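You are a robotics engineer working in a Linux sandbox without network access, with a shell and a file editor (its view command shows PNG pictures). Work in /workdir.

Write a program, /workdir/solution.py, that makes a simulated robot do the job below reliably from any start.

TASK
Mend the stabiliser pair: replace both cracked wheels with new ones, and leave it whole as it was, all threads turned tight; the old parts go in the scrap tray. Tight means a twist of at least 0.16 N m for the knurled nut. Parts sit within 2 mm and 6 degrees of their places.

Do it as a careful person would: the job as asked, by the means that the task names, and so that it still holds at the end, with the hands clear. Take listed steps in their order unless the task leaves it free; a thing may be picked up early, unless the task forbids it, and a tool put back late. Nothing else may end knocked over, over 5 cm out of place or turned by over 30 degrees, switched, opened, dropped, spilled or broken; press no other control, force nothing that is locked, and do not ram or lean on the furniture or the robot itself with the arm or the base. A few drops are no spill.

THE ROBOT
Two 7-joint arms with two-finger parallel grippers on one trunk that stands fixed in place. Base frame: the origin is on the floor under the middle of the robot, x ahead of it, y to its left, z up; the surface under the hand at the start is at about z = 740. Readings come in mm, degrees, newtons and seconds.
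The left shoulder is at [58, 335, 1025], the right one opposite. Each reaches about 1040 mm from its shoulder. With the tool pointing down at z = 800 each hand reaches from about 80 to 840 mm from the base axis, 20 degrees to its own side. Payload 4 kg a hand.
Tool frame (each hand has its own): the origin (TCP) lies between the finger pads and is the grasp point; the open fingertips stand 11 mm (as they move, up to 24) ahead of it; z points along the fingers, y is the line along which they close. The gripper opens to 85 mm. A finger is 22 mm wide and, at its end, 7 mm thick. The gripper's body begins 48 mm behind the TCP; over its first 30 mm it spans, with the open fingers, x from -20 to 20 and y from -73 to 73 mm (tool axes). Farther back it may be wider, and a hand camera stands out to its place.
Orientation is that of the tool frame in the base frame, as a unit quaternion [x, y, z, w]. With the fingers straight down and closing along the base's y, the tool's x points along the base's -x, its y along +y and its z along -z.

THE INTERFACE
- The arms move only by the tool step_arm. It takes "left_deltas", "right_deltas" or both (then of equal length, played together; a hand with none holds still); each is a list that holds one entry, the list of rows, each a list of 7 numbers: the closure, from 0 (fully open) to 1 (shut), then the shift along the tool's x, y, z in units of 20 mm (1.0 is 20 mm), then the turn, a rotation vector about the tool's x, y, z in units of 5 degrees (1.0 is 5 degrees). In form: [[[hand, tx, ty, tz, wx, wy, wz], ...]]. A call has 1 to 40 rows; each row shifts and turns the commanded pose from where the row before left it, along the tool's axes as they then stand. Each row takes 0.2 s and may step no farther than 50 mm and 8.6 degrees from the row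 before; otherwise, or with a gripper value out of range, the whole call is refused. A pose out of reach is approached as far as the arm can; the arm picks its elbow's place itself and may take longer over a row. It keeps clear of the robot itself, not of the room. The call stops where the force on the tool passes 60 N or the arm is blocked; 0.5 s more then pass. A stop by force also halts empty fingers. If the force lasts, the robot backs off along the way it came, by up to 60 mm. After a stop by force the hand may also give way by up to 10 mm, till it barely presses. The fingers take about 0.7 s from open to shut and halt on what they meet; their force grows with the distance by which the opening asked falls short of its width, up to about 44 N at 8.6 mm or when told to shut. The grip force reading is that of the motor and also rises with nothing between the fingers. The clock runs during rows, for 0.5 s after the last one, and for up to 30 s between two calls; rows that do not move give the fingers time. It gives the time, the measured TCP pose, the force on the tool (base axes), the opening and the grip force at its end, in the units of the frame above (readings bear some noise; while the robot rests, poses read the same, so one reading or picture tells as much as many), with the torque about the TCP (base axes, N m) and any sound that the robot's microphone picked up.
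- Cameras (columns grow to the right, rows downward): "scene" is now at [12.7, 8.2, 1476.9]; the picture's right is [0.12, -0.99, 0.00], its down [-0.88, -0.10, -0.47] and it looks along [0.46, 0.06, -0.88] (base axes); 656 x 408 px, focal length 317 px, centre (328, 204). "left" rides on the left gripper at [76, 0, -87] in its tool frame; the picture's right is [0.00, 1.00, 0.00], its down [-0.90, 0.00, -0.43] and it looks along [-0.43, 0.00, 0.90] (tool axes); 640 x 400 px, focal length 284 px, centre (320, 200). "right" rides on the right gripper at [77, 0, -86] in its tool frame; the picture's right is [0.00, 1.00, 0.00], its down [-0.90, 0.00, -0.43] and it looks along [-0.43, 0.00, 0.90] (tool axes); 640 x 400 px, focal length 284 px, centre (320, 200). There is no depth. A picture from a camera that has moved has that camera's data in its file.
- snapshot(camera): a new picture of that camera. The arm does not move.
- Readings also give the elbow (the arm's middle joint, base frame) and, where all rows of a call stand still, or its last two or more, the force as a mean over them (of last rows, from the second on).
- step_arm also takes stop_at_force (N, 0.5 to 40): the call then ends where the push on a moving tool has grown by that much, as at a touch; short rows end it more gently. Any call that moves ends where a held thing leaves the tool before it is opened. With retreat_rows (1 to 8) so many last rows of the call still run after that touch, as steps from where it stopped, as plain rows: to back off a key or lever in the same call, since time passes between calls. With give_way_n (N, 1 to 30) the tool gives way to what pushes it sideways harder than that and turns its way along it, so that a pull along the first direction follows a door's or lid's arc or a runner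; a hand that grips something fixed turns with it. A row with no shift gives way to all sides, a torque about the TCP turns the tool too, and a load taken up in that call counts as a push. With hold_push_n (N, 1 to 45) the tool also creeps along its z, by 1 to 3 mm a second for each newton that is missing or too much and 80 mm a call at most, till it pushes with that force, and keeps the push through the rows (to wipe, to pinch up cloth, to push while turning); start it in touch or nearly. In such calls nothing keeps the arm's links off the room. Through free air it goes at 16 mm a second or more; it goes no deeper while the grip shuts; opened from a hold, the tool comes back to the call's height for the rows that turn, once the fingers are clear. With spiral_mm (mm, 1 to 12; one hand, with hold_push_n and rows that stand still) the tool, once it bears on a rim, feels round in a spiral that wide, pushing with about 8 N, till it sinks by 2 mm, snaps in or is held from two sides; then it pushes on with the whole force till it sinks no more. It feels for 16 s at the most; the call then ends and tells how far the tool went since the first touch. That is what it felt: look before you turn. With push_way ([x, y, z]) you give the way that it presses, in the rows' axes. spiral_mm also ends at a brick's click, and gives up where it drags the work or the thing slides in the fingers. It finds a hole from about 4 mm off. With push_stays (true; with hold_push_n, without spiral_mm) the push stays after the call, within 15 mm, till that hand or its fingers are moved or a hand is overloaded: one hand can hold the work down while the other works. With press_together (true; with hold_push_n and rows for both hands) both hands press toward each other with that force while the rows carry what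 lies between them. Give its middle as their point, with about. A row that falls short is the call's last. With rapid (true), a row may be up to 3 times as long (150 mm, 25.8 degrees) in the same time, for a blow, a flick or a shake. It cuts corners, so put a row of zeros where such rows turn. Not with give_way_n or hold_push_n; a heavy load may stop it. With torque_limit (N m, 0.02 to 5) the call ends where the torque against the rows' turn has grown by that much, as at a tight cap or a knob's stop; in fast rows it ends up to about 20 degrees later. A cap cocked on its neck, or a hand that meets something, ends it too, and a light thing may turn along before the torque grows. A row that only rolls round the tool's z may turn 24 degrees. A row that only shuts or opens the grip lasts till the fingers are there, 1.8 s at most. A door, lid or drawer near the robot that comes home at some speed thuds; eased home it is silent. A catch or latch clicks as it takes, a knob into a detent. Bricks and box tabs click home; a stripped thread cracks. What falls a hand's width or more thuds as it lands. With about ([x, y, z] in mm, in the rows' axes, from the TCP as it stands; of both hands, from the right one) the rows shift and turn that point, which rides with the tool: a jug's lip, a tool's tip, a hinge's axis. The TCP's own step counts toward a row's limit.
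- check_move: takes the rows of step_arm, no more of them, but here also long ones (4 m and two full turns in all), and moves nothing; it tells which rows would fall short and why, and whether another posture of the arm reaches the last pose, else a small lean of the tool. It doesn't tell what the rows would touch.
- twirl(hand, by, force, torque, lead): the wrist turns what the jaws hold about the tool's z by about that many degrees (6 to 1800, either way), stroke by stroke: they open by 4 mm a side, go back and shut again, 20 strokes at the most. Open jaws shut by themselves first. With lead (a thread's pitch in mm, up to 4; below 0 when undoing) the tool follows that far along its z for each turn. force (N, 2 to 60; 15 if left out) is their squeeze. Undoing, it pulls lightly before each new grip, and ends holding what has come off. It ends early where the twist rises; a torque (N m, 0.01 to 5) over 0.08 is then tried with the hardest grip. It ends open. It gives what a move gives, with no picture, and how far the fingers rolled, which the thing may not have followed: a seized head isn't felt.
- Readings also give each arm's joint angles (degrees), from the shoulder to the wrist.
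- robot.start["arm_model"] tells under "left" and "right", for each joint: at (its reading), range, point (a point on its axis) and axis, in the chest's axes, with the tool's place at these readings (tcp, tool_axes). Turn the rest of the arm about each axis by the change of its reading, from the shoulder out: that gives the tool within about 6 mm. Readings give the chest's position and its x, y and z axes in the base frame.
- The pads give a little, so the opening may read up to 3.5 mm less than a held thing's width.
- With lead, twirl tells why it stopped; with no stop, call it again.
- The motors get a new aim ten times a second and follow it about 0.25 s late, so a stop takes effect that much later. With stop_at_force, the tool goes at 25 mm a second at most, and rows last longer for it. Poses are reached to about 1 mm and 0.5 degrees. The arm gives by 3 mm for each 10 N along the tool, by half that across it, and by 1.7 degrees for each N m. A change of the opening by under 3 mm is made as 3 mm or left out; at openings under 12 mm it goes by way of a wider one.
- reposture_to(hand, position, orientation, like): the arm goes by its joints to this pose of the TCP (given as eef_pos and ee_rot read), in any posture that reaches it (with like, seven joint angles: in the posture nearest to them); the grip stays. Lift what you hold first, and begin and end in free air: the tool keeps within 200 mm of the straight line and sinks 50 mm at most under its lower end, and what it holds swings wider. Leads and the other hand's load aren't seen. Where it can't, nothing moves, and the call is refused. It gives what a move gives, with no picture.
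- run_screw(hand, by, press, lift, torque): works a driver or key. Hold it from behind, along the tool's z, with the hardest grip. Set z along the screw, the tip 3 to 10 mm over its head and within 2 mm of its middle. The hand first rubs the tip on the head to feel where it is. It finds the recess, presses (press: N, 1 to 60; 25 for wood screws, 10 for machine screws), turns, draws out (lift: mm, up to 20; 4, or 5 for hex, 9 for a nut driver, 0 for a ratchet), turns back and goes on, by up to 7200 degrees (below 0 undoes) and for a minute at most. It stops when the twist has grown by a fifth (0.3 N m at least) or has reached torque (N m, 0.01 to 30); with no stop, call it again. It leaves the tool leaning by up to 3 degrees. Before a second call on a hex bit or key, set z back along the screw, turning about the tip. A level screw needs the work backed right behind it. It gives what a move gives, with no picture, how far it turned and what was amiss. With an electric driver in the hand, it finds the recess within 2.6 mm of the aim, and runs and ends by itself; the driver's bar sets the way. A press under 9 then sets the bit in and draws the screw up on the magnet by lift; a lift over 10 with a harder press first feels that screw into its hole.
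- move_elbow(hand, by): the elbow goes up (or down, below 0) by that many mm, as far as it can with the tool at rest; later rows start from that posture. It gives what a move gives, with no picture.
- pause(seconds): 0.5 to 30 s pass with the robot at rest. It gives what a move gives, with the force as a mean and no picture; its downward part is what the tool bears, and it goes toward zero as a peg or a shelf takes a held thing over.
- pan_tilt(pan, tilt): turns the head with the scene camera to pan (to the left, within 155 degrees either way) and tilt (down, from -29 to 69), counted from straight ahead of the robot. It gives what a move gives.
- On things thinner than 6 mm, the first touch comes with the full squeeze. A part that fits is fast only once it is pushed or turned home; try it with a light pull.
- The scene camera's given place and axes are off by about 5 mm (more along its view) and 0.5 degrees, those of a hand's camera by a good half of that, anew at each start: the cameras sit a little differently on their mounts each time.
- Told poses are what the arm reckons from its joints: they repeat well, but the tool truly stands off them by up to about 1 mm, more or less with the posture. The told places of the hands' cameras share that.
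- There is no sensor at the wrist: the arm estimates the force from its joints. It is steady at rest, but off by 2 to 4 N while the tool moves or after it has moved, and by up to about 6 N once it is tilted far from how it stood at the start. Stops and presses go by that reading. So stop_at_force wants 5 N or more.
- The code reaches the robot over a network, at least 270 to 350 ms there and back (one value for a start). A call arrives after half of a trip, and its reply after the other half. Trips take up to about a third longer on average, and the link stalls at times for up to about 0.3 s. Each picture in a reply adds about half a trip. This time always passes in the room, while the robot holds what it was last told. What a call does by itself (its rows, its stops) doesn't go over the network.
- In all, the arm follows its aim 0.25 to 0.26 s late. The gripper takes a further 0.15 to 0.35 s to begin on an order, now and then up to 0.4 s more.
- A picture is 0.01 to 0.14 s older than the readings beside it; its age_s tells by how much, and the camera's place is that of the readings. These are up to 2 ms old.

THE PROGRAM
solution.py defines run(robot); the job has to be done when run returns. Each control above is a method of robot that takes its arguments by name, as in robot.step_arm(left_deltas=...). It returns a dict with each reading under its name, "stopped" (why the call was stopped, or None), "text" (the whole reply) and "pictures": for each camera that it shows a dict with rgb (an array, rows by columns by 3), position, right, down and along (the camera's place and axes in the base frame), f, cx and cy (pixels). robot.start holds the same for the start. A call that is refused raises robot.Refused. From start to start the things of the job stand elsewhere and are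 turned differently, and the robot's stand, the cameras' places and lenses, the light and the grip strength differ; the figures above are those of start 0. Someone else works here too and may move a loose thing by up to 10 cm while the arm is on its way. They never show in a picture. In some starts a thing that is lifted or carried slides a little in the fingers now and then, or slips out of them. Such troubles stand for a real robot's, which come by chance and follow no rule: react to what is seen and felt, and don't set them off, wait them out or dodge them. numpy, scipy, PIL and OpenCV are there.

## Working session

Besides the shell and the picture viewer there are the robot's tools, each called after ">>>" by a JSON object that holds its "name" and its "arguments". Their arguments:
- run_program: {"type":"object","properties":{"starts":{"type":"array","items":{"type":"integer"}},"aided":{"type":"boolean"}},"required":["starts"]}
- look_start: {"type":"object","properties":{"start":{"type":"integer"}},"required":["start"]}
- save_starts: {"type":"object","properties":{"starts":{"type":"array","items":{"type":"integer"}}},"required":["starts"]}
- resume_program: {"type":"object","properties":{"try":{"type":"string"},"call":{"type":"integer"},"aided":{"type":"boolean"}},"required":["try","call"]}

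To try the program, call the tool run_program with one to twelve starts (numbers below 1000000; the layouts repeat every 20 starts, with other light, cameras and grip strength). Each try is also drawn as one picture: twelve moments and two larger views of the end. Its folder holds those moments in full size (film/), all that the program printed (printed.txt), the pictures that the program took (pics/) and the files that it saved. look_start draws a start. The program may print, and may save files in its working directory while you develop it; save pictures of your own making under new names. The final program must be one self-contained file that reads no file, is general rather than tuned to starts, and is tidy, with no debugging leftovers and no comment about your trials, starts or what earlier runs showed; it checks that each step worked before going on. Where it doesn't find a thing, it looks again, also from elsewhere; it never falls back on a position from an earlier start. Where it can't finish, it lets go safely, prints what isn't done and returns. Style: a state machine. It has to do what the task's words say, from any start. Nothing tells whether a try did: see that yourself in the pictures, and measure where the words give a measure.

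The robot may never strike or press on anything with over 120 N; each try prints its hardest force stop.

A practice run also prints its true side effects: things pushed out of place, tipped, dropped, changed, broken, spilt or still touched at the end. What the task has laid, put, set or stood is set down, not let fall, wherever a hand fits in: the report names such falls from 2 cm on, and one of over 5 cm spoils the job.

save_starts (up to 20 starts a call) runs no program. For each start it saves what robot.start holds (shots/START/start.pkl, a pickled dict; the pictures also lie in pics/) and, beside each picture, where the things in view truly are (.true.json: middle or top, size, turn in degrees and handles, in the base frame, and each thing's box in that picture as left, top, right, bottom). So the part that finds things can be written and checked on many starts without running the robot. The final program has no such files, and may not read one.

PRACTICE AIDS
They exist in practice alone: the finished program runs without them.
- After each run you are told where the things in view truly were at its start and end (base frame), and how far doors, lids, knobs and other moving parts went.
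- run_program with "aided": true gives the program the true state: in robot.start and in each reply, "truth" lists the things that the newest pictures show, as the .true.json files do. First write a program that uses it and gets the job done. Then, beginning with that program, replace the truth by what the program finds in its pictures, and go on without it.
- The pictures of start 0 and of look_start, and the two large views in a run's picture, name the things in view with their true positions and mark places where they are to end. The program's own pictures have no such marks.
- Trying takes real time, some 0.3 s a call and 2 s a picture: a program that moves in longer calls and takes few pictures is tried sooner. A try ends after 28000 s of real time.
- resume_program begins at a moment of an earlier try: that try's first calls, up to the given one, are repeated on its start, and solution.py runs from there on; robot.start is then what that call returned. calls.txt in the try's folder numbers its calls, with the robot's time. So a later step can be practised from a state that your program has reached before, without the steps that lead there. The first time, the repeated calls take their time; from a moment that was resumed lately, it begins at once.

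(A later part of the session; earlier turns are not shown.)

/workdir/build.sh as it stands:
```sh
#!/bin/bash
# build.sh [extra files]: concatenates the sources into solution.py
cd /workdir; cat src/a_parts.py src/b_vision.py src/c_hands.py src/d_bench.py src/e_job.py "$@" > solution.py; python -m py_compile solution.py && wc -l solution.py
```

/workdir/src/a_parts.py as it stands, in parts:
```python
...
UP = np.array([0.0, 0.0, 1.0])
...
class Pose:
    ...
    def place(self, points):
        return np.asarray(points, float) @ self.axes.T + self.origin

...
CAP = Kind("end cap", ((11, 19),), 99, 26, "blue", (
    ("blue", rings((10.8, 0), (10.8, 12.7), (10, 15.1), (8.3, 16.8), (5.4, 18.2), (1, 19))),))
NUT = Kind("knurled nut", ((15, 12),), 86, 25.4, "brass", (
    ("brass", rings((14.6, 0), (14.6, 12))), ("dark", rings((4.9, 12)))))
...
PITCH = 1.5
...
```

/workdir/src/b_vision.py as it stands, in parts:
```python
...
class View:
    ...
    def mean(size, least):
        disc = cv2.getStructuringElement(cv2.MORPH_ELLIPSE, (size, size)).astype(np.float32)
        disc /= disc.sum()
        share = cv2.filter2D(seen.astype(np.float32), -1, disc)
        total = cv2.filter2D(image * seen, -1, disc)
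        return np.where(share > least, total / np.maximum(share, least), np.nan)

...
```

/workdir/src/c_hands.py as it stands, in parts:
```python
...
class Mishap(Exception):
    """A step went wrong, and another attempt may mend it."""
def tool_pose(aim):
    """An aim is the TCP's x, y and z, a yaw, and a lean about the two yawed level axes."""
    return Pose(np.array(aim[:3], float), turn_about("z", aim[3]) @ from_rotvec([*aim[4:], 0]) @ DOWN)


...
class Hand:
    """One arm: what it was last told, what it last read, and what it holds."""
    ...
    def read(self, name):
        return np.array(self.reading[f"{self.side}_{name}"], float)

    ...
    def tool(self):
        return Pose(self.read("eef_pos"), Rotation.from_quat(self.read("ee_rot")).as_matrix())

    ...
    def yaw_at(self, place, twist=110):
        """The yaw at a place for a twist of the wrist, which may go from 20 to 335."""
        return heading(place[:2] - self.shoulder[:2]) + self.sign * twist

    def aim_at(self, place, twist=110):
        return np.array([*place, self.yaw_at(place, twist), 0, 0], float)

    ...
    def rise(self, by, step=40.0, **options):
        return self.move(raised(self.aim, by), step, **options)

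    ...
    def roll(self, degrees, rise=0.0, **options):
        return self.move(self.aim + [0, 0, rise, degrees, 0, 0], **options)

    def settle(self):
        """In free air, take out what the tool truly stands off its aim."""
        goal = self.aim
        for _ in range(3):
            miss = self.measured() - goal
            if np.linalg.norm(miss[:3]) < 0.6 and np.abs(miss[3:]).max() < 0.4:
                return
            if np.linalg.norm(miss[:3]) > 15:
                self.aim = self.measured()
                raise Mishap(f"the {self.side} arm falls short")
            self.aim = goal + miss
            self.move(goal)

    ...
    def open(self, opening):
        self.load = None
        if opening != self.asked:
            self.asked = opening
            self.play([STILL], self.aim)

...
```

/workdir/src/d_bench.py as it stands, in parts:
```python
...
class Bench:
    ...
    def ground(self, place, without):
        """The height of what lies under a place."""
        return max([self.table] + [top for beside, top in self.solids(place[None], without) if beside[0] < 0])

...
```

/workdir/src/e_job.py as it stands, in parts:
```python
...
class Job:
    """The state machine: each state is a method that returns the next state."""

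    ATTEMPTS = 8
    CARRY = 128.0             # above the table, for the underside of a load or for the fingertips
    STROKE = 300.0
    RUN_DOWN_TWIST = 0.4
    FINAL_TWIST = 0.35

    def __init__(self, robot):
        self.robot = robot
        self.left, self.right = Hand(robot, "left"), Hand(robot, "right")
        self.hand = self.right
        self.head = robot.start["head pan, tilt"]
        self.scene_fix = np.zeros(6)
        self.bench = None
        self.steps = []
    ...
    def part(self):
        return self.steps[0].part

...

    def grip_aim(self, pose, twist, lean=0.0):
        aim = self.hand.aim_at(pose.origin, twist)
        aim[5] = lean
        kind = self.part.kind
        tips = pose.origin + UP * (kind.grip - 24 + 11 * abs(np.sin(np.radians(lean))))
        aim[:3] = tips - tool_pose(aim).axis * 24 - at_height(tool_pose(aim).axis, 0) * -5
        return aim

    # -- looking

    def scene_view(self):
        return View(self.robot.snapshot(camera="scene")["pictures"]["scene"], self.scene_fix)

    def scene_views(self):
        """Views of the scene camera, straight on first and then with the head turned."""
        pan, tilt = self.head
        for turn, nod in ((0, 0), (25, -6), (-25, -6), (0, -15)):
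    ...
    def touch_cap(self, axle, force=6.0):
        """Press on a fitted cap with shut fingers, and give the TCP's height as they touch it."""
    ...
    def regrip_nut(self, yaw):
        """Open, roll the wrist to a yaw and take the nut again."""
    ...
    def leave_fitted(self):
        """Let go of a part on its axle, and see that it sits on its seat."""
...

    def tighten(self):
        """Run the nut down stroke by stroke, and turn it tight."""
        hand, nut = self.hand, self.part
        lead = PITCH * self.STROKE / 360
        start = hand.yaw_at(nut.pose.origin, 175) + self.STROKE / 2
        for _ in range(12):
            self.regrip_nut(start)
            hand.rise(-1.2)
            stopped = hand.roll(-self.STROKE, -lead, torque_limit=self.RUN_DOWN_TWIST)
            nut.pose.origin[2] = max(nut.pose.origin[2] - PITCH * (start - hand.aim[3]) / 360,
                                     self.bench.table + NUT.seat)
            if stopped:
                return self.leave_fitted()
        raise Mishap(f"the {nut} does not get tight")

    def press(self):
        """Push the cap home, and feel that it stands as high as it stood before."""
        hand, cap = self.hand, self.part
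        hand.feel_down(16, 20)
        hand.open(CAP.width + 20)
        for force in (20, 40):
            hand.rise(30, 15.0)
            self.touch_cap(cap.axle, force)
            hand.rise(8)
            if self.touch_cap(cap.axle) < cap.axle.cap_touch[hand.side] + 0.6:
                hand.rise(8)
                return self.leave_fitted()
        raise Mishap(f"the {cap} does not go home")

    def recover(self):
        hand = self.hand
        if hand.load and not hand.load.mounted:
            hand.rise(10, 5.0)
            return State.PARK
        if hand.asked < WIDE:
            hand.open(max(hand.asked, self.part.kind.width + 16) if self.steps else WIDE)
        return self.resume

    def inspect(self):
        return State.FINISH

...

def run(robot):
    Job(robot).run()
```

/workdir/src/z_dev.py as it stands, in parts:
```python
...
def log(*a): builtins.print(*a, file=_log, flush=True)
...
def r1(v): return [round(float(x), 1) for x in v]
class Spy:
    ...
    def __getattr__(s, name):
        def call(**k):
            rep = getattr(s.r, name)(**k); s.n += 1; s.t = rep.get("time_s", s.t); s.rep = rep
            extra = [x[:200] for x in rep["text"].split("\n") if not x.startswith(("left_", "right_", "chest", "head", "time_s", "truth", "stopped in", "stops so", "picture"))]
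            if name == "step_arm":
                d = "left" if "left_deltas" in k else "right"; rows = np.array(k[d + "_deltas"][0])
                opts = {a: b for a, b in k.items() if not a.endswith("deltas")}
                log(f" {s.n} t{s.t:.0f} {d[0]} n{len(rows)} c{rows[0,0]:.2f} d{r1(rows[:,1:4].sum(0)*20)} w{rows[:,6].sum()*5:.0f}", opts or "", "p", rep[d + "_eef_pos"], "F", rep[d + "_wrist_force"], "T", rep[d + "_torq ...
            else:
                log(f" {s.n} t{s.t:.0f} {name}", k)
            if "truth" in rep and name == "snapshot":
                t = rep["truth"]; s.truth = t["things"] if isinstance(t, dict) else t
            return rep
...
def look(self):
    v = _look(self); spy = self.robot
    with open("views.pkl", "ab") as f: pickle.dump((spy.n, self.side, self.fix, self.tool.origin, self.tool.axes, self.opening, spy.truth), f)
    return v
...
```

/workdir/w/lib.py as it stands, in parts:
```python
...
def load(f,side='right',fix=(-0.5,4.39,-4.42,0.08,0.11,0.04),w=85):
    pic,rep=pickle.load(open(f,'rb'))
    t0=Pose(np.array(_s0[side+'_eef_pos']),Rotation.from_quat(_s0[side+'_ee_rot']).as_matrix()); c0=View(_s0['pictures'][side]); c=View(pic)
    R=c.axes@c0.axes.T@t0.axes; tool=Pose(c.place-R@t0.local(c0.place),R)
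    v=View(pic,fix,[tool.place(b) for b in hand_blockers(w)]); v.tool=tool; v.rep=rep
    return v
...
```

```bash
cd /workdir; cut -c1-210 runs/009_start2/log.txt | grep -v "snapshot" | awk 'NR<=215' | grep -v "fit blue" | sed 's/stopped in row [0-9]* ([a-z]* hand): //'
```

```text
== SURVEY  t 0
 1 t5 l n20 c0.00 d[-166.6, 105.0, 41.1] w-157  p [330.3, 470.2, 1079.6] F [0.0, -1.6, -0.2] T 0.04 o 85.2 q7 50.4  ["left joints allow a turn about the tool's z of: [120.0, -220.0]"]
 2 t6 r n2 c0.00 d[0.0, -0.1, -46.0] w0  p [505.6, -198.0, 1080.2] F [-0.7, 0.5, 0.0] T -0.13 o 85.2 q7 145.2  ["right joints allow a turn about the tool's z of: [350.0, -60.0]"]
 3 t11 r n20 c0.00 d[-154.2, -172.2, 0.3] w157  p [329.8, -469.9, 1079.8] F [2.4, 0.5, 0.7] T 0.04 o 85.2 q7 50.3  ["right joints allow a turn about the tool's z of: [220.0, -120.0]"]
 4 t12 pan_tilt {'pan': 4.2, 'tilt': 56.2}
    fit any [492.0, -87.0, 776.0] -> [488.9, -88.4, 776.0] tilt 0 q 0.59
    fit any [488.4, 80.4, 776.0] -> [487.9, 80.9, 776.0] tilt 0 q 0.52
== CALIBRATE take off the end cap of the right axle t 11.9
 6 t17 l n13 c0.00 d[-19.2, 444.5, 107.4] w-95  p [489.8, -2.8, 971.3] F [-0.1, -0.2, 0.6] T 0.02 o 85.2 q7 -110.7  ["left joints allow a turn about the tool's z of: [320.0, -100.0]"]
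 8 t21 l n10 c0.00 d[0.0, 0.0, 60.0] w75  p [489.1, -4.4, 911.8] F [-0.8, 0.3, -0.3] T -0.06 o 85.2 q7 -45.5  ["left joints allow a turn about the tool's z of: [250.0, -180.0]"]
 10 t25 l n10 c0.00 d[0.0, 0.0, -60.0] w75  p [489.6, -4.6, 971.7] F [0.3, 0.0, -0.2] T -0.06 o 85.2 q7 22.8  ["left joints allow a turn about the tool's z of: [170.0, -250.0]"]
 12 t28 l n10 c0.00 d[0.0, 0.0, 60.0] w75  p [489.9, -4.6, 910.8] F [-0.3, -0.2, 1.5] T 0.01 o 85.2 q7 86.8  ["left joints allow a turn about the tool's z of: [100.0, -330.0]"]
 14 t31 l n7 c0.00 d[-60.6, 53.6, 10.0] w-53  p [487.9, 80.1, 901.5] F [0.0, -2.2, 1.3] T -0.03 o 85.2 q7 45.2  ["left joints allow a turn about the tool's z of: [150.0, -290.0]"]
 16 t33 l n5 c0.00 d[159.8, -48.7, 0.0] w14  p [491.0, -87.8, 901.1] F [-0.8, 0.0, -0.2] T -0.02 o 85.2 q7 49.2  ["left joints allow a turn about the tool's z of: [140.0, -270.0]"]
    mount 9 [ 0.81 -3.79 -1.44  0.09 -0.35 -0.08] [[495.08, -85.27, 852.28], [495.32, 84.88, 851.99]] 0.54
 18 t35 l n1 c1.00 d[0.0, 0.0, 0.0] w0  p [491.3, -87.9, 901.2] F [-1.0, 0.0, 0.3] T -0.09 o 0.0 q7 49.2  ["left joints allow a turn about the tool's z of: [140.0, -270.0]"]
 19 t36 l n1 c1.00 d[-2.8, -2.1, 4.6] w-0  p [494.3, -86.7, 897.0] F [-0.6, -0.3, 0.5] T 0.05 o 0.0 q7 49.5  ["left joints allow a turn about the tool's z of: [140.0, -270.0]"]
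 20 t38 l n11 c1.00 d[0.0, 0.0, 32.0] w0 {'stop_at_force': 6.0} p [494.6, -86.7, 881.8] F [-0.7, -0.7, 1.8] T 0.03 o 0.0 q7 49.0 the force on the tool changed  ["left joints allow 
 21 t40 l n1 c1.00 d[0.0, 0.0, -10.2] w0  p [494.2, -86.4, 891.8] F [-0.2, -1.2, -1.5] T -0.21 o 0.0 q7 49.3  ["left joints allow a turn about the tool's z of: [140.0, -270.0]"]
 22 t41 l n5 c1.00 d[-161.5, 52.1, -6.0] w-14  p [495.3, 84.7, 898.1] F [-0.8, -1.3, 1.0] T 0.01 o 0.0 q7 45.1  ["left joints allow a turn about the tool's z of: [150.0, -290.0]"]
 23 t44 l n11 c1.00 d[0.0, 0.0, 32.0] w0 {'stop_at_force': 6.0} p [495.4, 83.9, 881.8] F [-2.1, -1.5, 1.5] T 0.22 o 0.0 q7 44.5 the force on the tool changed  ["left joints allow a
    mount 9 [ 0.79 -3.74 -1.46  0.09 -0.34 -0.1 ] [[495.11, -85.25, 852.34], [495.31, 84.79, 852.26]] 0.55
 24 t46 l n5 c1.00 d[0.0, 0.0, -198.2] w0  p [495.0, 84.2, 1079.6] F [-1.0, -0.1, -0.2] T 0.08 o 0.0 q7 53.0  ["left joints allow a turn about the tool's z of: [140.0, -250.0]"]
 25 t50 l n11 c1.00 d[-388.4, -15.5, 0.0] w-77  p [330.2, 469.5, 1079.4] F [-0.6, -0.6, -0.7] T 0.07 o 0.0 q7 50.9  ["left joints allow a turn about the tool's z of: [120.0, -220.0]"]
 26 t54 r n13 c0.00 d[-16.1, -442.4, 107.7] w95  p [495.8, -0.2, 971.0] F [-1.3, 0.0, 0.3] T -0.02 o 85.2 q7 -107.1  ["right joints allow a turn about the tool's z of: [100.0, -320.0]"]
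 28 t57 r n10 c0.00 d[0.0, 0.0, 60.0] w-75  p [496.1, -0.3, 910.8] F [0.5, 1.4, 1.3] T -0.02 o 85.2 q7 -40.4  ["right joints allow a turn about the tool's z of: [180.0, -250.0]"]
 30 t60 r n10 c0.00 d[0.0, 0.0, -60.0] w-75  p [495.2, -0.2, 971.7] F [-0.7, 0.1, -0.8] T -0.01 o 85.2 q7 27.2  ["right joints allow a turn about the tool's z of: [250.0, -170.0]"]
 32 t64 r n10 c0.00 d[0.0, 0.0, 60.0] w-75  p [496.1, -0.8, 911.2] F [0.4, 0.3, -0.3] T 0.12 o 85.2 q7 91.0  ["right joints allow a turn about the tool's z of: [330.0, -100.0]"]
 34 t66 r n5 c0.00 d[57.1, 60.9, 10.0] w39  p [495.5, 84.6, 900.6] F [0.1, 0.0, -0.3] T -0.07 o 85.2 q7 53.3  ["right joints allow a turn about the tool's z of: [270.0, -140.0]"]
 36 t68 r n5 c0.00 d[-161.3, -52.4, -0.1] w14  p [495.0, -85.3, 901.9] F [1.1, 0.5, 1.8] T 0.12 o 85.2 q7 50.7  ["right joints allow a turn about the tool's z of: [290.0, -150.0]"]
    mount 9 [-2.19  3.32  3.25 -0.24 -0.24 -0.32] [[494.97, -84.66, 854.78], [494.74, 85.29, 854.08]] 0.49
 38 t71 r n1 c1.00 d[0.0, 0.0, 0.0] w0  p [495.4, -85.2, 900.9] F [0.3, -0.1, 0.9] T 0.01 o 0.0 q7 50.3  ["right joints allow a turn about the tool's z of: [290.0, -150.0]"]
 39 t72 r n1 c1.00 d[0.6, -0.0, 4.7] w-0  p [495.5, -85.4, 896.8] F [-0.7, 1.1, -0.5] T 0.23 o 0.0 q7 50.2  ["right joints allow a turn about the tool's z of: [290.0, -150.0]"]
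 40 t74 r n11 c1.00 d[0.0, 0.0, 32.0] w0 {'stop_at_force': 6.0} p [495.8, -84.9, 882.0] F [-1.1, 2.2, 1.3] T 0.12 o 0.0 q7 49.6 the force on the tool changed ["right joints allow 
 41 t75 r n1 c1.00 d[0.0, 0.0, -9.7] w0  p [495.5, -85.4, 892.0] F [1.6, 0.0, -0.6] T 0.02 o 0.0 q7 50.0  ["right joints allow a turn about the tool's z of: [290.0, -150.0]"]
 42 t77 r n5 c1.00 d[163.7, 44.0, -6.0] w-14  p [495.3, 85.5, 896.5] F [-1.2, -1.7, 1.1] T 0.01 o 0.0 q7 53.3  ["right joints allow a turn about the tool's z of: [270.0, -140.0]"]
 43 t79 r n11 c1.00 d[0.0, 0.0, 32.0] w0 {'stop_at_force': 6.0} p [495.6, 85.0, 881.8] F [0.1, 0.6, 2.1] T 0.0 o 0.0 q7 52.9 the force on the tool changed ["right joints allow a t
    mount 9 [-2.19  2.57  4.82 -0.22 -0.24 -0.35] [[494.99, -84.88, 852.48], [494.71, 85.35, 852.32]] 0.49
    mount 2 [-1.27 -1.1  -4.12  0.2  -0.18  0.5 ] [[495.0, -84.87, 852.48], [494.7, 85.34, 852.32]] 0.21
 44 t82 r n5 c1.00 d[0.0, 0.0, -198.2] w0  p [495.4, 85.5, 1079.0] F [-0.2, 0.0, 2.2] T 0.07 o 0.0 q7 60.5  ["right joints allow a turn about the tool's z of: [250.0, -120.0]"]
 45 t86 r n15 c1.00 d[-519.9, 20.9, 0.0] w91  p [330.2, -469.7, 1080.3] F [1.1, -0.1, -0.7] T 0.15 o 0.0 q7 50.2  ["right joints allow a turn about the tool's z of: [220.0, -120.0]"]
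 46 t88 pan_tilt {'pan': 4.2, 'tilt': 56.2}
    fit grey [514.8, -299.8, 739.8] -> [516.4, -301.7, 739.8] tilt 0 q 0.75
 48 t90 pan_tilt {'pan': 4.2, 'tilt': 56.2}
    fit rim [610.3, 274.0, 739.8] -> [608.3, 271.6, 739.8] tilt 0 q 0.88
    fit rim [372.8, 274.0, 739.8] -> [369.6, 270.7, 739.8] tilt 0 q 1.0
    fit rim [610.3, 274.0, 739.8] -> [608.3, 271.6, 739.8] tilt 0 q 0.88
    fit rim [372.8, 274.0, 739.8] -> [369.6, 270.7, 739.8] tilt 0 q 1.0
== CHOOSE take off the end cap of the right axle t 89.7
== GRIP take off the end cap of the right axle t 89.7
 50 t93 r n1 c0.51 d[0.0, 0.0, 0.0] w0  p [330.3, -469.7, 1080.2] F [1.1, -0.1, -0.6] T 0.15 o 41.5 q7 50.2  ["right joints allow a turn about the tool's z of: [220.0, -120.0]"]
 51 t97 r n12 c0.51 d[383.7, -60.9, 185.2] w-77  p [495.7, -86.1, 895.0] F [-0.3, 0.1, -0.5] T 0.15 o 41.5 q7 53.1  ["right joints allow a turn about the tool's z of: [290.0, -150.0]"]
 52 t100 r n11 c0.51 d[0.0, 0.0, 30.0] w0 {'stop_at_force': 7.0} p [495.5, -85.4, 865.7] F [-1.3, 0.9, 3.4] T 0.05 o 41.5 q7 51.9  ["right joints allow a turn about the tool's z of: [290.0, -150.0]"]
 53 t101 r n1 c0.51 d[0.6, -0.4, 0.9] w0  p [495.5, -84.5, 864.5] F [-0.8, 1.0, 2.7] T 0.15 o 41.5 q7 51.8  ["right joints allow a turn about the tool's z of: [290.0, -150.0]"]
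 54 t103 r n1 c0.51 d[-0.3, -0.6, -0.3] w0  p [494.4, -85.4, 865.3] F [0.1, 0.4, 1.1] T 0.06 o 41.5 q7 51.8  ["right joints allow a turn about the tool's z of: [290.0, -150.0]"]
 55 t104 r n1 c0.51 d[0.4, 0.7, 0.5] w0  p [495.0, -84.4, 865.0] F [-1.5, 1.2, 0.1] T 0.04 o 41.5 q7 52.1  ["right joints allow a turn about the tool's z of: [290.0, -150.0]"]
 56 t105 r n1 c1.00 d[0.0, 0.0, 0.0] w0  p [494.7, -84.6, 864.7] F [-2.0, 0.4, -0.1] T 0.11 o 21.6 q7 52.1  ["right joints allow a turn about the tool's z of: [290.0, -150.0]"]
== LIFT take off the end cap of the right axle t 105.2
 57 t108 r n9 c1.00 d[0.0, 0.0, -25.0] w0  p [495.3, -84.4, 890.0] F [0.5, -1.1, 0.1] T 0.12 o 21.6 q7 53.1  ["right joints allow a turn about the tool's z of: [290.0, -150.0]", 'heard: pop']
 58 t109 r n1 c1.00 d[0.3, 0.0, 5.1] w0  p [494.8, -83.9, 885.0] F [1.2, 0.7, -0.1] T 0.05 o 21.6 q7 52.8  ["right joints allow a turn about the tool's z of: [290.0, -150.0]"]
 59 t110 r n1 c1.00 d[-0.7, 0.0, 0.3] w0  p [495.2, -85.3, 884.7] F [1.8, 3.0, -0.6] T 0.0 o 21.6 q7 52.2  ["right joints allow a turn about the tool's z of: [290.0, -150.0]"]
 60 t111 r n1 c1.00 d[0.8, -0.1, 0.0] w-0  p [495.4, -83.9, 884.7] F [1.1, 1.1, 0.9] T 0.18 o 21.6 q7 52.5  ["right joints allow a turn about the tool's z of: [290.0, -150.0]"]
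 61 t112 r n1 c1.00 d[-0.6, -0.6, 0.0] w0  p [494.2, -85.2, 884.6] F [1.1, 1.7, 1.0] T 0.03 o 21.6 q7 52.6  ["right joints allow a turn about the tool's z of: [290.0, -150.0]"]
 62 t113 r n1 c1.00 d[-0.0, 0.0, 2.0] w0  p [494.3, -85.0, 882.4] F [2.2, 1.1, 1.3] T 0.07 o 21.6 q7 52.5  ["right joints allow a turn about the tool's z of: [290.0, -150.0]"]
   under 116.70306447650478
 63 t114 r n1 c1.00 d[-0.0, 0.0, 2.0] w0  p [494.4, -85.0, 880.5] F [0.2, 2.0, 1.4] T 0.12 o 21.6 q7 52.4  ["right joints allow a turn about the tool's z of: [290.0, -150.0]"]
   under 114.8030644765048
 64 t115 r n1 c1.00 d[-0.0, 0.0, 2.0] w0  p [494.4, -85.2, 878.3] F [0.7, 1.0, 0.2] T 0.08 o 21.6 q7 52.3  ["right joints allow a turn about the tool's z of: [290.0, -150.0]"]
   under 112.60306447650476
 65 t116 r n1 c1.00 d[-0.0, 0.0, 2.0] w0  p [494.2, -85.0, 876.3] F [0.3, 0.2, 0.7] T 0.03 o 21.6 q7 52.2  ["right joints allow a turn about the tool's z of: [290.0, -150.0]"]
   under 110.60306447650476
 66 t117 r n1 c1.00 d[-0.0, 0.0, 2.0] w0  p [494.3, -84.9, 874.4] F [1.8, -0.7, -0.1] T 0.1 o 21.6 q7 52.2  ["right joints allow a turn about the tool's z of: [290.0, -150.0]"]
   under 108.70306447650478
 67 t118 r n1 c1.00 d[-0.0, 0.0, 2.0] w0  p [494.3, -85.0, 872.4] F [1.6, 0.8, 0.9] T 0.13 o 21.6 q7 52.1  ["right joints allow a turn about the tool's z of: [290.0, -150.0]"]
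   under 106.70306447650478
 68 t119 r n1 c1.00 d[-0.0, 0.0, 2.0] w0  p [494.1, -84.7, 870.3] F [0.3, 0.5, 2.3] T 0.14 o 21.6 q7 52.0  ["right joints allow a turn about the tool's z of: [290.0, -150.0]"]
   under 104.60306447650476
 69 t120 r n1 c1.00 d[-0.0, 0.0, 2.0] w0  p [494.4, -85.1, 868.2] F [0.2, -1.0, 2.4] T 0.03 o 21.6 q7 52.3  ["right joints allow a turn about the tool's z of: [290.0, -150.0]"]
   under 102.50383486278338
 70 t121 r n1 c1.00 d[-0.0, 0.0, 2.0] w0  p [494.7, -84.6, 866.7] F [0.2, -0.1, 2.3] T 0.07 o 21.6 q7 52.2  ["right joints allow a turn about the tool's z of: [290.0, -150.0]"]
   under 101.00313940414253
 71 t122 r n1 c1.00 d[-0.0, 0.0, 2.0] w0  p [494.8, -84.6, 865.8] F [0.8, -0.5, 3.9] T 0.01 o 21.6 q7 52.1  ["right joints allow a turn about the tool's z of: [290.0, -150.0]"]
   under 100.10254679695993
 72 t123 r n1 c1.00 d[-0.0, 0.0, 2.0] w0  p [494.8, -84.5, 865.8] F [-0.1, -1.0, 7.9] T 0.01 o 21.6 q7 52.1  ["right joints allow a turn about the tool's z of: [290.0, -150.0]"]
   under 100.10313940414244
 73 t124 r n1 c1.00 d[-0.0, 0.0, 2.0] w0  p [495.1, -84.4, 865.7] F [-1.0, -1.7, 11.7] T 0.02 o 21.6 q7 52.1  ["right joints allow a turn about the tool's z of: [290.0, -150.0]"]
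   under 100.00290681923491
 74 t125 r n1 c1.00 d[-0.0, 0.0, 2.0] w0  p [495.0, -84.4, 865.7] F [-0.9, -2.3, 15.1] T 0.02 o 21.6 q7 51.9  ["right joints allow a turn about the tool's z of: [290.0, -150.0]"]
   under 100.00337049603468
 75 t126 r n1 c1.00 d[-0.0, 0.0, 2.0] w0  p [495.1, -84.3, 865.6] F [-1.7, -2.9, 18.6] T 0.02 o 21.6 q7 51.9  ["right joints allow a turn about the tool's z of: [290.0, -150.0]"]
   under 99.90288153884694
   TRUTH [([495.0, -85.0, 849.0], -90.0, 0)]
 77 t128 r n1 c0.51 d[0.0, 0.0, 0.0] w0  p [494.9, -84.5, 865.7] F [-0.3, 0.7, 1.1] T 0.1 o 41.5 q7 51.9  ["right joints allow a turn about the tool's z of: [290.0, -150.0]"]
 78 t129 r n1 c0.51 d[0.0, 0.0, -30.0] w0  p [494.4, -84.5, 886.5] F [-0.1, 1.7, 1.0] T 0.08 o 41.5 q7 52.7  ["right joints allow a turn about the tool's z of: [290.0, -150.0]"]
   TRUTH [([495.0, -85.0, 850.0], -90.0, 0)]
 80 t131 r n1 c1.00 d[0.0, 0.0, 0.0] w0  p [494.3, -84.5, 886.1] F [-0.1, 1.8, 1.2] T 0.09 o 0.0 q7 52.7  ["right joints allow a turn about the tool's z of: [290.0, -150.0]"]
 81 t132 r n1 c1.00 d[-0.3, -0.0, -11.1] w-0  p [494.0, -84.8, 897.5] F [-0.6, 0.7, -0.8] T -0.16 o 0.0 q7 53.1  ["right joints allow a turn about the tool's z of: [290.0, -150.0]"]
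 82 t134 r n11 c1.00 d[0.0, 0.0, 32.0] w0 {'stop_at_force': 6.0} p [494.8, -85.2, 883.2] F [0.1, -0.7, 1.6] T 0.18 o 0.0 q7 52.7 the force on the tool changed ["right joints allow
touch 883.2 {'left': np.float64(881.8), 'right': np.float64(882.0)}
 83 t135 r n1 c1.00 d[0.0, 0.0, -8.0] w0  p [494.5, -85.3, 890.9] F [-0.2, 1.8, 1.2] T -0.05 o 0.0 q7 52.9  ["right joints allow a turn about the tool's z of: [290.0, -150.0]"]
 84 t136 r n1 c1.00 d[0.0, 0.0, -6.6] w0  p [494.3, -85.3, 897.4] F [-1.0, 0.5, -0.8] T 0.22 o 0.0 q7 53.2  ["right joints allow a turn about the tool's z of: [290.0, -150.0]"]
 85 t140 r n11 c1.00 d[0.0, 0.0, 32.0] w0 {'stop_at_force': 30} p [494.2, -84.6, 881.8] F [0.4, 0.0, 4.4] T 0.0 o 0.0 q7 52.4 the force on the tool change ["right joints allow a 
 86 t140 r n1 c1.00 d[0.0, 0.0, -8.0] w0  p [494.5, -84.9, 888.8] F [1.0, 2.2, -0.8] T 0.0 o 0.0 q7 53.0  ["right joints allow a turn about the tool's z of: [290.0, -150.0]"]
 87 t141 r n1 c1.00 d[0.0, 0.0, -8.0] w0  p [494.8, -84.6, 896.8] F [-0.3, -0.2, -0.2] T -0.02 o 0.0 q7 53.3  ["right joints allow a turn about the tool's z of: [290.0, -150.0]"]
 88 t144 r n11 c1.00 d[0.0, 0.0, 32.0] w0 {'stop_at_force': 6.0} p [494.0, -85.0, 881.6] F [0.0, -0.1, 3.2] T 0.1 o 0.0 q7 52.8 the force on the tool changed ["right joints allow 
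touch 881.6
 89 t145 r n1 c1.00 d[0.0, 0.0, -10.0] w0  p [494.4, -85.1, 891.8] F [-0.5, -0.2, -1.7] T -0.02 o 0.0 q7 53.2  ["right joints allow a turn about the tool's z of: [290.0, -150.0]"]
   TRUTH [([495.0, -85.0, 848.0], -90.0, 0)]
== CHOOSE take off the end cap of the right axle t 144.7
== GRIP take off the end cap of the right axle t 144.7
 91 t147 r n1 c0.51 d[0.0, 0.0, 0.0] w0  p [494.5, -85.0, 891.6] F [-0.5, -0.1, -1.8] T -0.02 o 42.4 q7 53.2  ["right joints allow a turn about the tool's z of: [290.0, -150.0]"]
 92 t148 r n1 c0.51 d[0.0, 0.0, -3.2] w0  p [494.4, -84.9, 894.9] F [-1.0, 0.7, -0.8] T -0.04 o 42.4 q7 53.3  ["right joints allow a turn about the tool's z of: [290.0, -150.0]"]
 93 t151 r n11 c0.51 d[0.0, 0.0, 30.0] w0 {'stop_at_force': 7.0} p [494.1, -85.2, 865.4] F [-2.6, 3.0, 1.6] T 0.09 o 42.4 q7 52.2  ["right joints allow a turn about the tool's z of: [290.0, -150.0]"]
 94 t152 r n1 c0.51 d[0.2, 0.9, 0.6] w0  p [495.1, -85.0, 864.3] F [0.2, 0.6, 0.9] T 0.09 o 42.4 q7 51.9  ["right joints allow a turn about the tool's z of: [290.0, -150.0]"]
 95 t154 r n1 c1.00 d[0.0, 0.0, 0.0] w0  p [494.7, -85.0, 864.6] F [-2.1, -0.9, 2.0] T 0.16 o 21.6 q7 51.9  ["right joints allow a turn about the tool's z of: [290.0, -150.0]"]
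== LIFT take off the end cap of the right axle t 153.5
 96 t156 r n9 c1.00 d[0.0, 0.0, -25.0] w0  p [496.0, -84.9, 890.0] F [-0.4, 0.2, 0.2] T 0.11 o 21.6 q7 53.1  ["right joints allow a turn about the tool's z of: [290.0, -150.0]", 'heard: pop']
== PARK take off the end cap of the right axle t 156.1
 97 t157 pan_tilt {'pan': 4.2, 'tilt': 56.2}
 99 t159 r n1 c1.00 d[0.0, 0.0, -4.0] w0  p [495.3, -85.2, 894.2] F [-0.5, 0.2, 2.4] T 0.04 o 21.6 q7 53.2  ["right joints allow a turn about the tool's z of: [290.0, -150.0]"]
 100 t160 r n4 c1.00 d[9.3, -121.7, -0.0] w7  p [373.3, -91.0, 894.0] F [1.1, -0.1, 0.9] T 0.09 o 21.6 q7 38.6  ["right joints allow a turn about the tool's z of: [300.0, -190.0]"]
 101 t162 r n3 c1.00 d[0.1, 0.0, 86.2] w0  p [373.0, -90.1, 807.0] F [-1.0, 0.2, 0.6] T 0.09 o 21.6 q7 32.1  ["right joints allow a turn about the tool's z of: [290.0, -180.0]"]
 102 t166 r n17 c1.00 d[0.1, 0.0, 50.0] w0 {'stop_at_force': 7.0} p [373.2, -90.2, 766.0] F [0.3, 0.4, 2.5] T -0.02 o 21.6 q7 29.2 the force on the tool change ["right joints all
 103 t167 r n1 c0.55 d[0.0, 0.0, 0.0] w0  p [373.3, -90.1, 766.0] F [0.5, 0.6, 1.7] T -0.02 o 37.6 q7 29.2  ["right joints allow a turn about the tool's z of: [290.0, -180.0]"]
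 104 t169 r n4 c0.55 d[-0.1, 0.0, -45.0] w0  p [373.3, -90.5, 810.8] F [-0.8, -0.5, -1.0] T 0.03 o 37.6 q7 32.4  ["right joints allow a turn about the tool's z of: [290.0, -180.0]"]
== CHOOSE take off the knurled nut of the right axle t 169.1
== GRIP take off the knurled nut of the right axle t 169.1
 105 t170 r n1 c0.41 d[0.0, 0.0, 0.0] w0  p [373.2, -90.3, 810.9] F [-0.8, -0.5, -1.1] T 0.04 o 49.6 q7 32.4  ["right joints allow a turn about the tool's z of: [290.0, -180.0]"]
 106 t172 r n3 c0.41 d[-0.1, 0.0, -80.8] w0  p [373.7, -90.4, 891.8] F [-1.3, 0.8, -0.2] T 0.06 o 49.6 q7 38.4  ["right joints allow a turn about the tool's z of: [300.0, -190.0]"]
 107 t174 r n4 c0.41 d[-5.6, 121.9, 0.0] w-7  p [495.7, -84.6, 891.3] F [1.8, 0.0, 0.6] T 0.15 o 49.6 q7 53.4  ["right joints allow a turn about the tool's z of: [290.0, -150.0]"]
 108 t175 r n1 c0.41 d[0.0, 0.0, 10.6] w0  p [495.0, -84.8, 880.3] F [-2.1, 0.5, 0.4] T 0.01 o 49.6 q7 52.9  ["right joints allow a turn about the tool's z of: [290.0, -150.0]"]
 109 t178 r n11 c0.41 d[0.0, 0.0, 30.0] w0 {'stop_at_force': 7.0} p [494.9, -84.7, 850.9] F [0.7, 0.1, 1.2] T 0.05 o 49.6 q7 51.7  ["right joints allow a turn about the tool's z of: [290.0, -150.0]"]
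 110 t179 r n1 c0.49 d[0.0, 0.0, 0.0] w0  p [495.0, -84.9, 851.0] F [0.7, 0.0, 1.1] T 0.06 o 42.8 q7 51.7  ["right joints allow a turn about the tool's z of: [290.0, -150.0]"]
 111 t180 r n1 c0.49 d[0.0, 0.0, 0.0] w20  p [495.7, -84.0, 851.3] F [-1.6, 0.1, 1.3] T -0.07 o 42.8 q7 41.2  ["right joints allow a turn about the tool's z of: [270.0, -170.0]"]
 112 t181 r n1 c0.49 d[0.0, 0.0, 0.0] w0  p [495.6, -84.9, 851.5] F [-1.1, 0.0, 1.7] T -0.01 o 42.8 q7 41.4  ["right joints allow a turn about the tool's z of: [270.0, -170.0]"]
 113 t182 r n1 c0.49 d[-0.1, -0.6, 0.3] w0  p [495.4, -84.8, 851.0] F [0.6, -1.6, 2.0] T 0.04 o 42.8 q7 40.5  ["right joints allow a turn about the tool's z of: [270.0, -170.0]"]
 114 t184 r n1 c1.00 d[0.0, 0.0, 0.0] w0  p [494.8, -84.2, 851.0] F [-0.9, -0.4, 1.3] T 0.01 o 29.5 q7 40.5  ["right joints allow a turn about the tool's z of: [270.0, -170.0]"]
 115 t185 r n1 c1.00 d[0.0, 0.0, 0.0] w-5  p [494.7, -84.1, 851.0] F [-0.9, 1.1, -0.2] T -0.24 o 29.5 q7 44.2  ["right joints allow a turn about the tool's z of: [280.0, -170.0]"]
 116 t186 r n1 c1.00 d[0.0, 0.0, 0.0] w-5  p [494.7, -84.1, 851.0] F [0.9, 2.9, 0.3] T -0.16 o 29.5 q7 48.3  ["right joints allow a turn about the tool's z of: [280.0, -160.0]"]
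 117 t187 r n1 c1.00 d[0.0, 0.0, 0.0] w-5  p [494.6, -84.1, 851.0] F [0.8, 1.1, -0.9] T -0.23 o 29.5 q7 52.4  ["right joints allow a turn about the tool's z of: [290.0, -160.0]"]
 118 t188 r n1 c1.00 d[0.0, 0.0, 0.0] w-5  p [494.6, -84.1, 851.0] F [-1.4, 0.4, 0.2] T -0.1 o 29.5 q7 56.6  ["right joints allow a turn about the tool's z of: [290.0, -150.0]"]
 119 t189 r n1 c1.00 d[0.0, 0.0, 0.0] w-5  p [494.5, -84.2, 851.1] F [-1.1, -0.6, -0.3] T -0.07 o 29.5 q7 60.9  ["right joints allow a turn about the tool's z of: [300.0, -150.0]"]
 120 t190 r n1 c1.00 d[0.0, 0.0, 0.0] w-5  p [494.5, -84.2, 851.1] F [0.1, -0.7, 0.9] T -0.08 o 29.5 q7 64.9  ["right joints allow a turn about the tool's z of: [300.0, -140.0]"]
 121 t191 r n3 c1.00 d[0.0, 0.0, 0.0] w-60  p [494.2, -85.0, 851.2] F [-3.7, 0.1, 0.2] T -0.05 o 29.5 q7 98.9  ["right joints allow a turn about the tool's z of: [360.0, -90.0]"]
   TRUTH [([495.0, -85.0, 833.0], -4.0, 0)]
 123 t192 r n1 c1.00 d[0.0, 0.0, 0.0] w5  p [494.2, -85.0, 851.2] F [-3.7, -0.2, 1.6] T 0.02 o 29.5 q7 94.8  ["right joints allow a turn about the tool's z of: [360.0, -90.0]"]
 124 t194 r n1 c1.00 d[0.0, 0.0, 0.0] w5  p [494.2, -85.0, 851.2] F [-3.5, -1.3, 0.1] T 0.04 o 29.5 q7 90.8  ["right joints allow a turn about the tool's z of: [350.0, -100.0]"]
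 125 t194 r n1 c1.00 d[0.0, 0.0, 0.0] w5  p [494.3, -85.0, 851.2] F [-1.3, 2.5, 0.9] T 0.03 o 29.5 q7 86.3  ["right joints allow a turn about the tool's z of: [350.0, -100.0]"]
 126 t196 r n1 c1.00 d[0.0, 0.0, 0.0] w5  p [494.3, -84.9, 851.2] F [-3.3, -1.2, 0.7] T -0.07 o 29.5 q7 81.8  ["right joints allow a turn about the tool's z of: [340.0, -110.0]"]
 127 t196 r n1 c1.00 d[0.0, 0.0, 0.0] w5  p [494.3, -84.9, 851.1] F [-1.9, -1.5, -0.6] T 0.09 o 29.5 q7 77.8  ["right joints allow a turn about the tool's z of: [340.0, -110.0]"]
 128 t197 r n1 c1.00 d[0.0, 0.0, 0.0] w5  p [494.3, -84.9, 851.1] F [-3.3, 1.0, -0.3] T 0.0 o 29.5 q7 73.3  ["right joints allow a turn about the tool's z of: [330.0, -120.0]"]
 129 t198 r n1 c1.00 d[0.0, 0.0, 0.0] w5  p [494.4, -84.8, 851.1] F [-2.9, -1.0, 2.4] T 0.07 o 29.5 q7 69.0  ["right joints allow a turn about the tool's z of: [330.0, -120.0]"]
 130 t199 r n1 c1.00 d[0.0, 0.0, 0.0] w5  p [494.4, -84.8, 851.1] F [-2.3, -0.4, 0.4] T 0.11 o 29.5 q7 64.6  ["right joints allow a turn about the tool's z of: [320.0, -130.0]"]
 131 t200 r n1 c1.00 d[0.0, 0.0, 0.0] w5  p [494.4, -84.7, 851.1] F [-0.5, 0.5, 0.2] T 0.05 o 29.5 q7 60.2  ["right joints allow a turn about the tool's z of: [320.0, -130.0]"]
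 132 t201 r n1 c1.00 d[0.0, 0.0, 0.0] w5  p [494.4, -84.7, 851.0] F [1.2, 0.5, -0.6] T 0.05 o 29.5 q7 55.4  ["right joints allow a turn about the tool's z of: [310.0, -140.0]"]
   TRUTH [([495.0, -85.0, 833.0], -54.0, 0)]
 134 t203 r n1 c1.00 d[0.0, 0.0, 0.0] w5  p [494.5, -84.7, 851.0] F [-0.6, 0.4, 1.1] T 0.04 o 29.5 q7 51.3  ["right joints allow a turn about the tool's z of: [310.0, -140.0]"]
 135 t204 r n1 c1.00 d[0.0, 0.0, 0.0] w5  p [494.6, -84.7, 851.0] F [-1.8, -0.8, 0.2] T 0.03 o 29.5 q7 47.1  ["right joints allow a turn about the tool's z of: [300.0, -150.0]"]
 136 t205 r n1 c1.00 d[0.0, 0.0, 0.0] w5  p [494.6, -84.7, 851.0] F [-0.6, 1.5, -0.4] T 0.24 o 29.5 q7 43.0  ["right joints allow a turn about the tool's z of: [300.0, -150.0]"]
 137 t206 r n1 c1.00 d[0.0, 0.0, 0.0] w5  p [494.7, -84.6, 851.0] F [-0.6, 1.3, 0.6] T 0.22 o 29.5 q7 38.7  ["right joints allow a turn about the tool's z of: [290.0, -160.0]"]
 138 t207 r n1 c1.00 d[0.0, 0.0, 0.0] w5  p [494.7, -84.6, 851.0] F [2.0, -0.3, 1.5] T 0.22 o 29.5 q7 34.6  ["right joints allow a turn about the tool's z of: [290.0, -160.0]"]
 139 t208 r n1 c1.00 d[0.0, 0.0, 0.0] w5  p [494.7, -84.6, 850.9] F [-1.0, -0.3, 0.1] T 0.29 o 29.5 q7 30.3  ["right joints allow a turn about the tool's z of: [280.0, -170.0]"]
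 140 t209 r n1 c1.00 d[0.0, 0.0, 0.0] w5  p [494.8, -84.6, 850.9] F [1.7, -1.2, 1.1] T 0.31 o 29.5 q7 26.3  ["right joints allow a turn about the tool's z of: [280.0, -170.0]"]
 141 t210 r n1 c1.00 d[0.0, 0.0, 0.0] w5  p [494.9, -84.5, 850.9] F [0.5, -0.5, 2.1] T 0.28 o 29.5 q7 22.5  ["right joints allow a turn about the tool's z of: [270.0, -180.0]"]
 142 t212 r n1 c1.00 d[0.0, 0.0, 0.0] w5  p [495.0, -84.5, 850.9] F [-1.2, 5.0, 2.0] T 0.48 o 30.0 q7 18.2  ["right joints allow a turn about the tool's z of: [270.0, -180.0]"]
 143 t213 r n1 c1.00 d[0.0, 0.0, 0.0] w5  p [494.7, -85.7, 850.8] F [-1.3, 1.6, 1.7] T 0.19 o 30.0 q7 14.3  ["right joints allow a turn about the tool's z of: [260.0, -190.0]"]
   TRUTH [([495.0, -85.0, 832.0], -90.0, 0)]
 145 t215 r n1 c1.00 d[0.0, 0.0, 0.0] w5  p [494.5, -86.4, 850.7] F [-1.9, -0.4, 1.5] T 0.19 o 29.5 q7 10.1  ["right joints allow a turn about the tool's z of: [260.0, -190.0]"]
 146 t216 r n1 c1.00 d[0.0, 0.0, 0.0] w5  p [494.6, -84.7, 850.8] F [-2.8, -0.5, 1.9] T 0.53 o 29.5 q7 5.9  ["right joints allow a turn about the tool's z of: [250.0, -200.0]"]
 147 t217 r n1 c1.00 d[0.0, 0.0, 0.0] w5  p [494.9, -84.3, 850.9] F [0.0, -0.1, 1.9] T 0.31 o 30.0 q7 1.0  ["right joints allow a turn about the tool's z of: [250.0, -200.0]"]
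 148 t218 r n1 c1.00 d[0.0, 0.0, 0.0] w5  p [495.0, -84.3, 850.8] F [-0.7, 0.4, 1.6] T 0.32 o 30.0 q7 -3.3  ["right joints allow a turn about the tool's z of: [240.0, -210.0]"]
 149 t219 r n1 c1.00 d[0.0, 0.0, 0.0] w5  p [495.1, -84.3, 850.8] F [0.1, -1.6, 2.0] T 0.49 o 29.5 q7 -7.2  ["right joints allow a turn about the tool's z of: [240.0, -210.0]"]
 150 t220 r n1 c1.00 d[0.0, 0.0, 0.0] w5  p [495.0, -84.5, 850.8] F [-0.2, -0.3, 0.5] T 0.49 o 30.0 q7 -11.0  ["right joints allow a turn about the tool's z of: [230.0, -220.0]"]
 151 t221 r n1 c1.00 d[0.0, 0.0, 0.0] w5  p [494.9, -84.6, 850.7] F [-1.3, 1.3, 1.0] T 0.34 o 30.0 q7 -15.1  ["right joints allow a turn about the tool's z of: [230.0, -220.0]"]
 152 t222 r n1 c1.00 d[0.0, 0.0, 0.0] w5  p [495.0, -84.6, 850.7] F [0.8, 0.4, 0.9] T 0.36 o 29.5 q7 -19.3  ["right joints allow a turn about the tool's z of: [220.0, -230.0]"]
 153 t223 r n1 c1.00 d[0.0, 0.0, 0.0] w5  p [495.0, -84.7, 850.7] F [0.1, 0.7, 1.4] T 0.36 o 29.5 q7 -23.1  ["right joints allow a turn about the tool's z of: [220.0, -230.0]"]
 154 t224 r n1 c1.00 d[0.0, 0.0, 0.0] w5  p [494.9, -84.7, 850.7] F [-1.6, 0.9, 0.9] T 0.37 o 30.0 q7 -27.2  ["right joints allow a turn about the tool's z of: [210.0, -240.0]"]
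   TRUTH [([495.0, -85.0, 832.0], -90.0, 0)]
 156 t225 r n1 c1.00 d[0.0, 0.0, 0.0] w5  p [494.9, -84.8, 850.6] F [0.0, -0.1, 1.2] T 0.33 o 30.0 q7 -31.2  ["right joints allow a turn about the tool's z of: [210.0, -240.0]"]
 157 t226 r n1 c1.00 d[0.0, 0.0, 0.0] w5  p [494.9, -84.8, 850.6] F [0.6, -0.8, 1.2] T 0.41 o 29.5 q7 -35.4  ["right joints allow a turn about the tool's z of: [200.0, -250.0]"]
 158 t227 r n1 c1.00 d[0.0, 0.0, 0.0] w5  p [494.9, -84.8, 850.6] F [-1.0, 0.1, 1.5] T 0.43 o 30.0 q7 -39.5  ["right joints allow a turn about the tool's z of: [200.0, -250.0]"]
 159 t228 r n1 c1.00 d[0.0, 0.0, 0.0] w5  p [495.3, -85.1, 850.5] F [0.1, -2.9, 0.9] T 0.33 o 30.0 q7 -43.7  ["right joints allow a turn about the tool's z of: [190.0, -260.0]"]
 160 t229 r n1 c1.00 d[0.0, 0.0, 0.0] w5  p [495.6, -85.2, 850.5] F [0.6, -1.1, 1.4] T 0.36 o 29.5 q7 -48.0  ["right joints allow a turn about the tool's z of: [190.0, -260.0]"]
 161 t230 r n1 c1.00 d[0.0, 0.0, 0.0] w5  p [495.0, -85.1, 850.5] F [1.1, -0.9, 1.8] T 0.34 o 29.5 q7 -52.1  ["right joints allow a turn about the tool's z of: [180.0, -270.0]"]
 162 t231 r n1 c1.00 d[0.0, 0.0, 0.0] w5  p [495.2, -85.1, 850.4] F [-0.2, -2.0, 1.0] T 0.43 o 30.0 q7 -56.1  ["right joints allow a turn about the tool's z of: [180.0, -270.0]"]
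 163 t232 r n1 c1.00 d[0.0, 0.0, 0.0] w5  p [494.9, -85.2, 850.3] F [-0.5, -3.5, 0.2] T 0.32 o 30.0 q7 -59.9  ["right joints allow a turn about the tool's z of: [170.0, -280.0]"]
 164 t233 r n1 c1.00 d[0.0, 0.0, 0.0] w5  p [494.5, -84.9, 850.0] F [1.1, -2.2, 0.4] T 0.39 o 29.5 q7 -64.0  ["right joints allow a turn about the tool's z of: [170.0, -280.0]"]
 165 t234 r n1 c1.00 d[0.0, 0.0, 0.0] w5  p [495.2, -85.4, 850.0] F [0.2, -3.6, 1.1] T 0.44 o 29.5 q7 -69.4  ["right joints allow a turn about the tool's z of: [160.0, -290.0]"]
   TRUTH [([495.0, -85.0, 832.0], -90.0, 0)]
 167 t236 r n1 c1.00 d[0.0, 0.0, 0.0] w5  p [494.8, -85.2, 850.0] F [-0.6, -2.6, 1.4] T 0.34 o 30.0 q7 -73.4  ["right joints allow a turn about the tool's z of: [160.0, -290.0]"]
 168 t236 r n1 c1.00 d[0.0, 0.0, 0.0] w5  p [494.6, -84.9, 850.2] F [-1.8, -0.7, 1.5] T 0.29 o 30.0 q7 -77.6  ["right joints allow a turn about the tool's z of: [150.0, -300.0]"]
 169 t238 r n1 c1.00 d[0.0, 0.0, 0.0] w5  p [495.1, -85.4, 850.1] F [-0.8, -0.8, 0.8] T 0.26 o 29.5 q7 -81.4  ["right joints allow a turn about the tool's z of: [150.0, -300.0]"]
 170 t238 r n1 c1.00 d[0.0, 0.0, 0.0] w5  p [494.4, -84.6, 850.2] F [-0.9, -2.1, 0.7] T 0.2 o 30.0 q7 -85.3  ["right joints allow a turn about the tool's z of: [140.0, -310.0]"]
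 171 t240 r n1 c1.00 d[0.0, 0.0, 0.0] w5  p [494.7, -85.1, 850.1] F [-2.4, -1.0, 1.6] T 0.36 o 30.0 q7 -89.4  ["right joints allow a turn about the tool's z of: [140.0, -310.0]"]
 172 t240 r n1 c1.00 d[0.0, 0.0, 0.0] w5  p [494.6, -84.9, 850.1] F [-2.4, -0.8, 0.0] T 0.31 o 29.5 q7 -93.3  ["right joints allow a turn about the tool's z of: [130.0, -320.0]"]
 173 t242 r n1 c1.00 d[0.0, 0.0, 0.0] w5  p [494.9, -85.4, 850.1] F [-0.3, -2.5, 0.0] T 0.28 o 29.5 q7 -97.3  ["right joints allow a turn about the tool's z of: [130.0, -320.0]"]
 174 t243 r n1 c1.00 d[0.0, 0.0, 0.0] w5  p [494.6, -84.4, 850.1] F [-1.9, -2.5, -0.9] T 0.35 o 30.0 q7 -101.6  ["right joints allow a turn about the tool's z of: [120.0, -330.0]"]
```

```bash
cd /workdir && python - <<'E'
s=open('src/e_job.py').read()
i=s.index('    def grip_aim('); j=s.index('    # -- looking')
s=s[:i]+'''    def grip_aim(self, pose, twist, lean=0.0):
        """The aim at which the ends of the pads close on the part, with their corners off its ground."""
        aim = self.hand.aim_at(pose.origin, twist)
        aim[5] = lean
        contact = pose.origin + UP * (self.part.kind.grip - 19 + 11 * abs(np.sin(np.radians(lean))))
        aim[:3] = contact - tool_pose(aim).axis * 19
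        return aim

'''+s[j:]
i=s.index('    def tighten('); j=s.index('    def recover(')
s=s[:i]+'''    def tighten(self):
        """Run the nut down stroke by stroke, until it sits on the collar and takes a firm twist."""
        hand, nut = self.hand, self.part
        seat = self.bench.table + NUT.seat
        start = hand.yaw_at(nut.pose.origin, 175) + self.STROKE / 2
        for _ in range(14):
            self.regrip_nut(start)
            hand.rise(-1.2)
            stopped = hand.roll(-self.STROKE, -PITCH * self.STROKE / 360, torque_limit=self.RUN_DOWN_TWIST)
            nut.pose.origin[2] = max(nut.pose.origin[2] - PITCH * (start - hand.aim[3]) / 360, seat)
            if (stopped or nut.pose.origin[2] == seat) and self.twist_taken() > self.TIGHT_TWIST:
                if nut.pose.origin[2] > seat + 2.5:
                    raise Mishap(f"the {nut} jams above its seat")
                return self.leave_fitted()
        raise Mishap(f"the {nut} does not get tight")

    def twist_taken(self):
        """Turn the nut on with the full grip, and give the twist over that of the empty hand."""
        hand = self.hand

        def twist():
            readings = []
            for _ in range(6):
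                hand.roll(-8)
                readings.append(hand.read("torque")[2])
            return np.mean(readings)

        self.regrip_nut(hand.yaw_at(hand.aim, 175) + 60)
        hand.roll(-30)
        loaded = twist()
        hand.open(NUT.width + 13)
        hand.roll(60)
        hand.roll(-12)
        return loaded - twist()

    def press(self):
        """Push the cap home, and feel that it stands as high as it stood before."""
        hand, cap = self.hand, self.part
        hand.open(CAP.width + 20)
        hand.rise(32, 15.0)
        for force in (32, 40, 40):
            self.touch_cap(cap.axle, force)
            if self.touch_cap(cap.axle) < cap.axle.cap_touch[hand.side] + 0.6:
                hand.rise(10)
                return self.leave_fitted()
        raise Mishap(f"the {cap} does not go home")

'''+s[j:]
s=s.replace('''    RUN_DOWN_TWIST = 0.4
    FINAL_TWIST = 0.35
''','''    RUN_DOWN_TWIST = 0.25
    TIGHT_TWIST = 0.18
''')
open('src/e_job.py','w').write(s)
s=open('src/c_hands.py').read()
s=s.replace("np.linalg.norm(miss[:3]) < 0.6 and","np.linalg.norm(miss[:3]) < 0.8 and").replace('''            self.aim = goal + miss
''','''            self.aim = goal + miss * (0.6 if np.linalg.norm(miss[:3]) < 2 else 1)
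''')
open('src/c_hands.py','w').write(s)
s=open('src/z_dev.py').read()
s=s.replace('"stops so", "picture")','"stops so", "picture", "left joints", "right joints")').replace('(rep["stopped"] or "")[:60]','(rep["stopped"] or "").split("): ")[-1][:32]')
s=s.replace("def run(robot):",'''NAMES = {"new wheel": "new red wheel"}
def peek(hand, tag):
    hand.look(); c = hand.carried; mid = c.place(UP * hand.load.kind.height / 2)
    t = [t for t in hand.robot.truth if t["name"] == NAMES.get(hand.load.kind.name, hand.load.kind.name) and "centre" in t]
    if t:
        t = min(t, key=lambda t: np.linalg.norm(t["centre"] - mid))
        log("    HELD", tag, hand.load.kind.name, "off(tool)", r1((t["centre"] - mid) @ hand.tool.axes), "tilt", t["tilt"], "z", t["centre"][2])
PEEK = True
_feel = Hand.feel_down
def feel_down(self, *a):
    if self.load and PEEK: peek(self, "pre")
    return _feel(self, *a)
Hand.feel_down = feel_down
_lift = Job.lift
def lift(self):
    if PEEK: peek(self.hand, "grip")
    return _lift(self)
Job.lift = lift
_tt = Job.twist_taken
def twist_taken(self):
    r = _tt(self); log("    TWIST", round(r, 2), "nut z", round(self.part.pose.origin[2] - self.bench.table, 1)); return r
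Job.twist_taken = twist_taken
def run(robot):''')
open('src/z_dev.py','w').write(s)
E
./build.sh src/z_dev.py
```

```text
1222 solution.py
```

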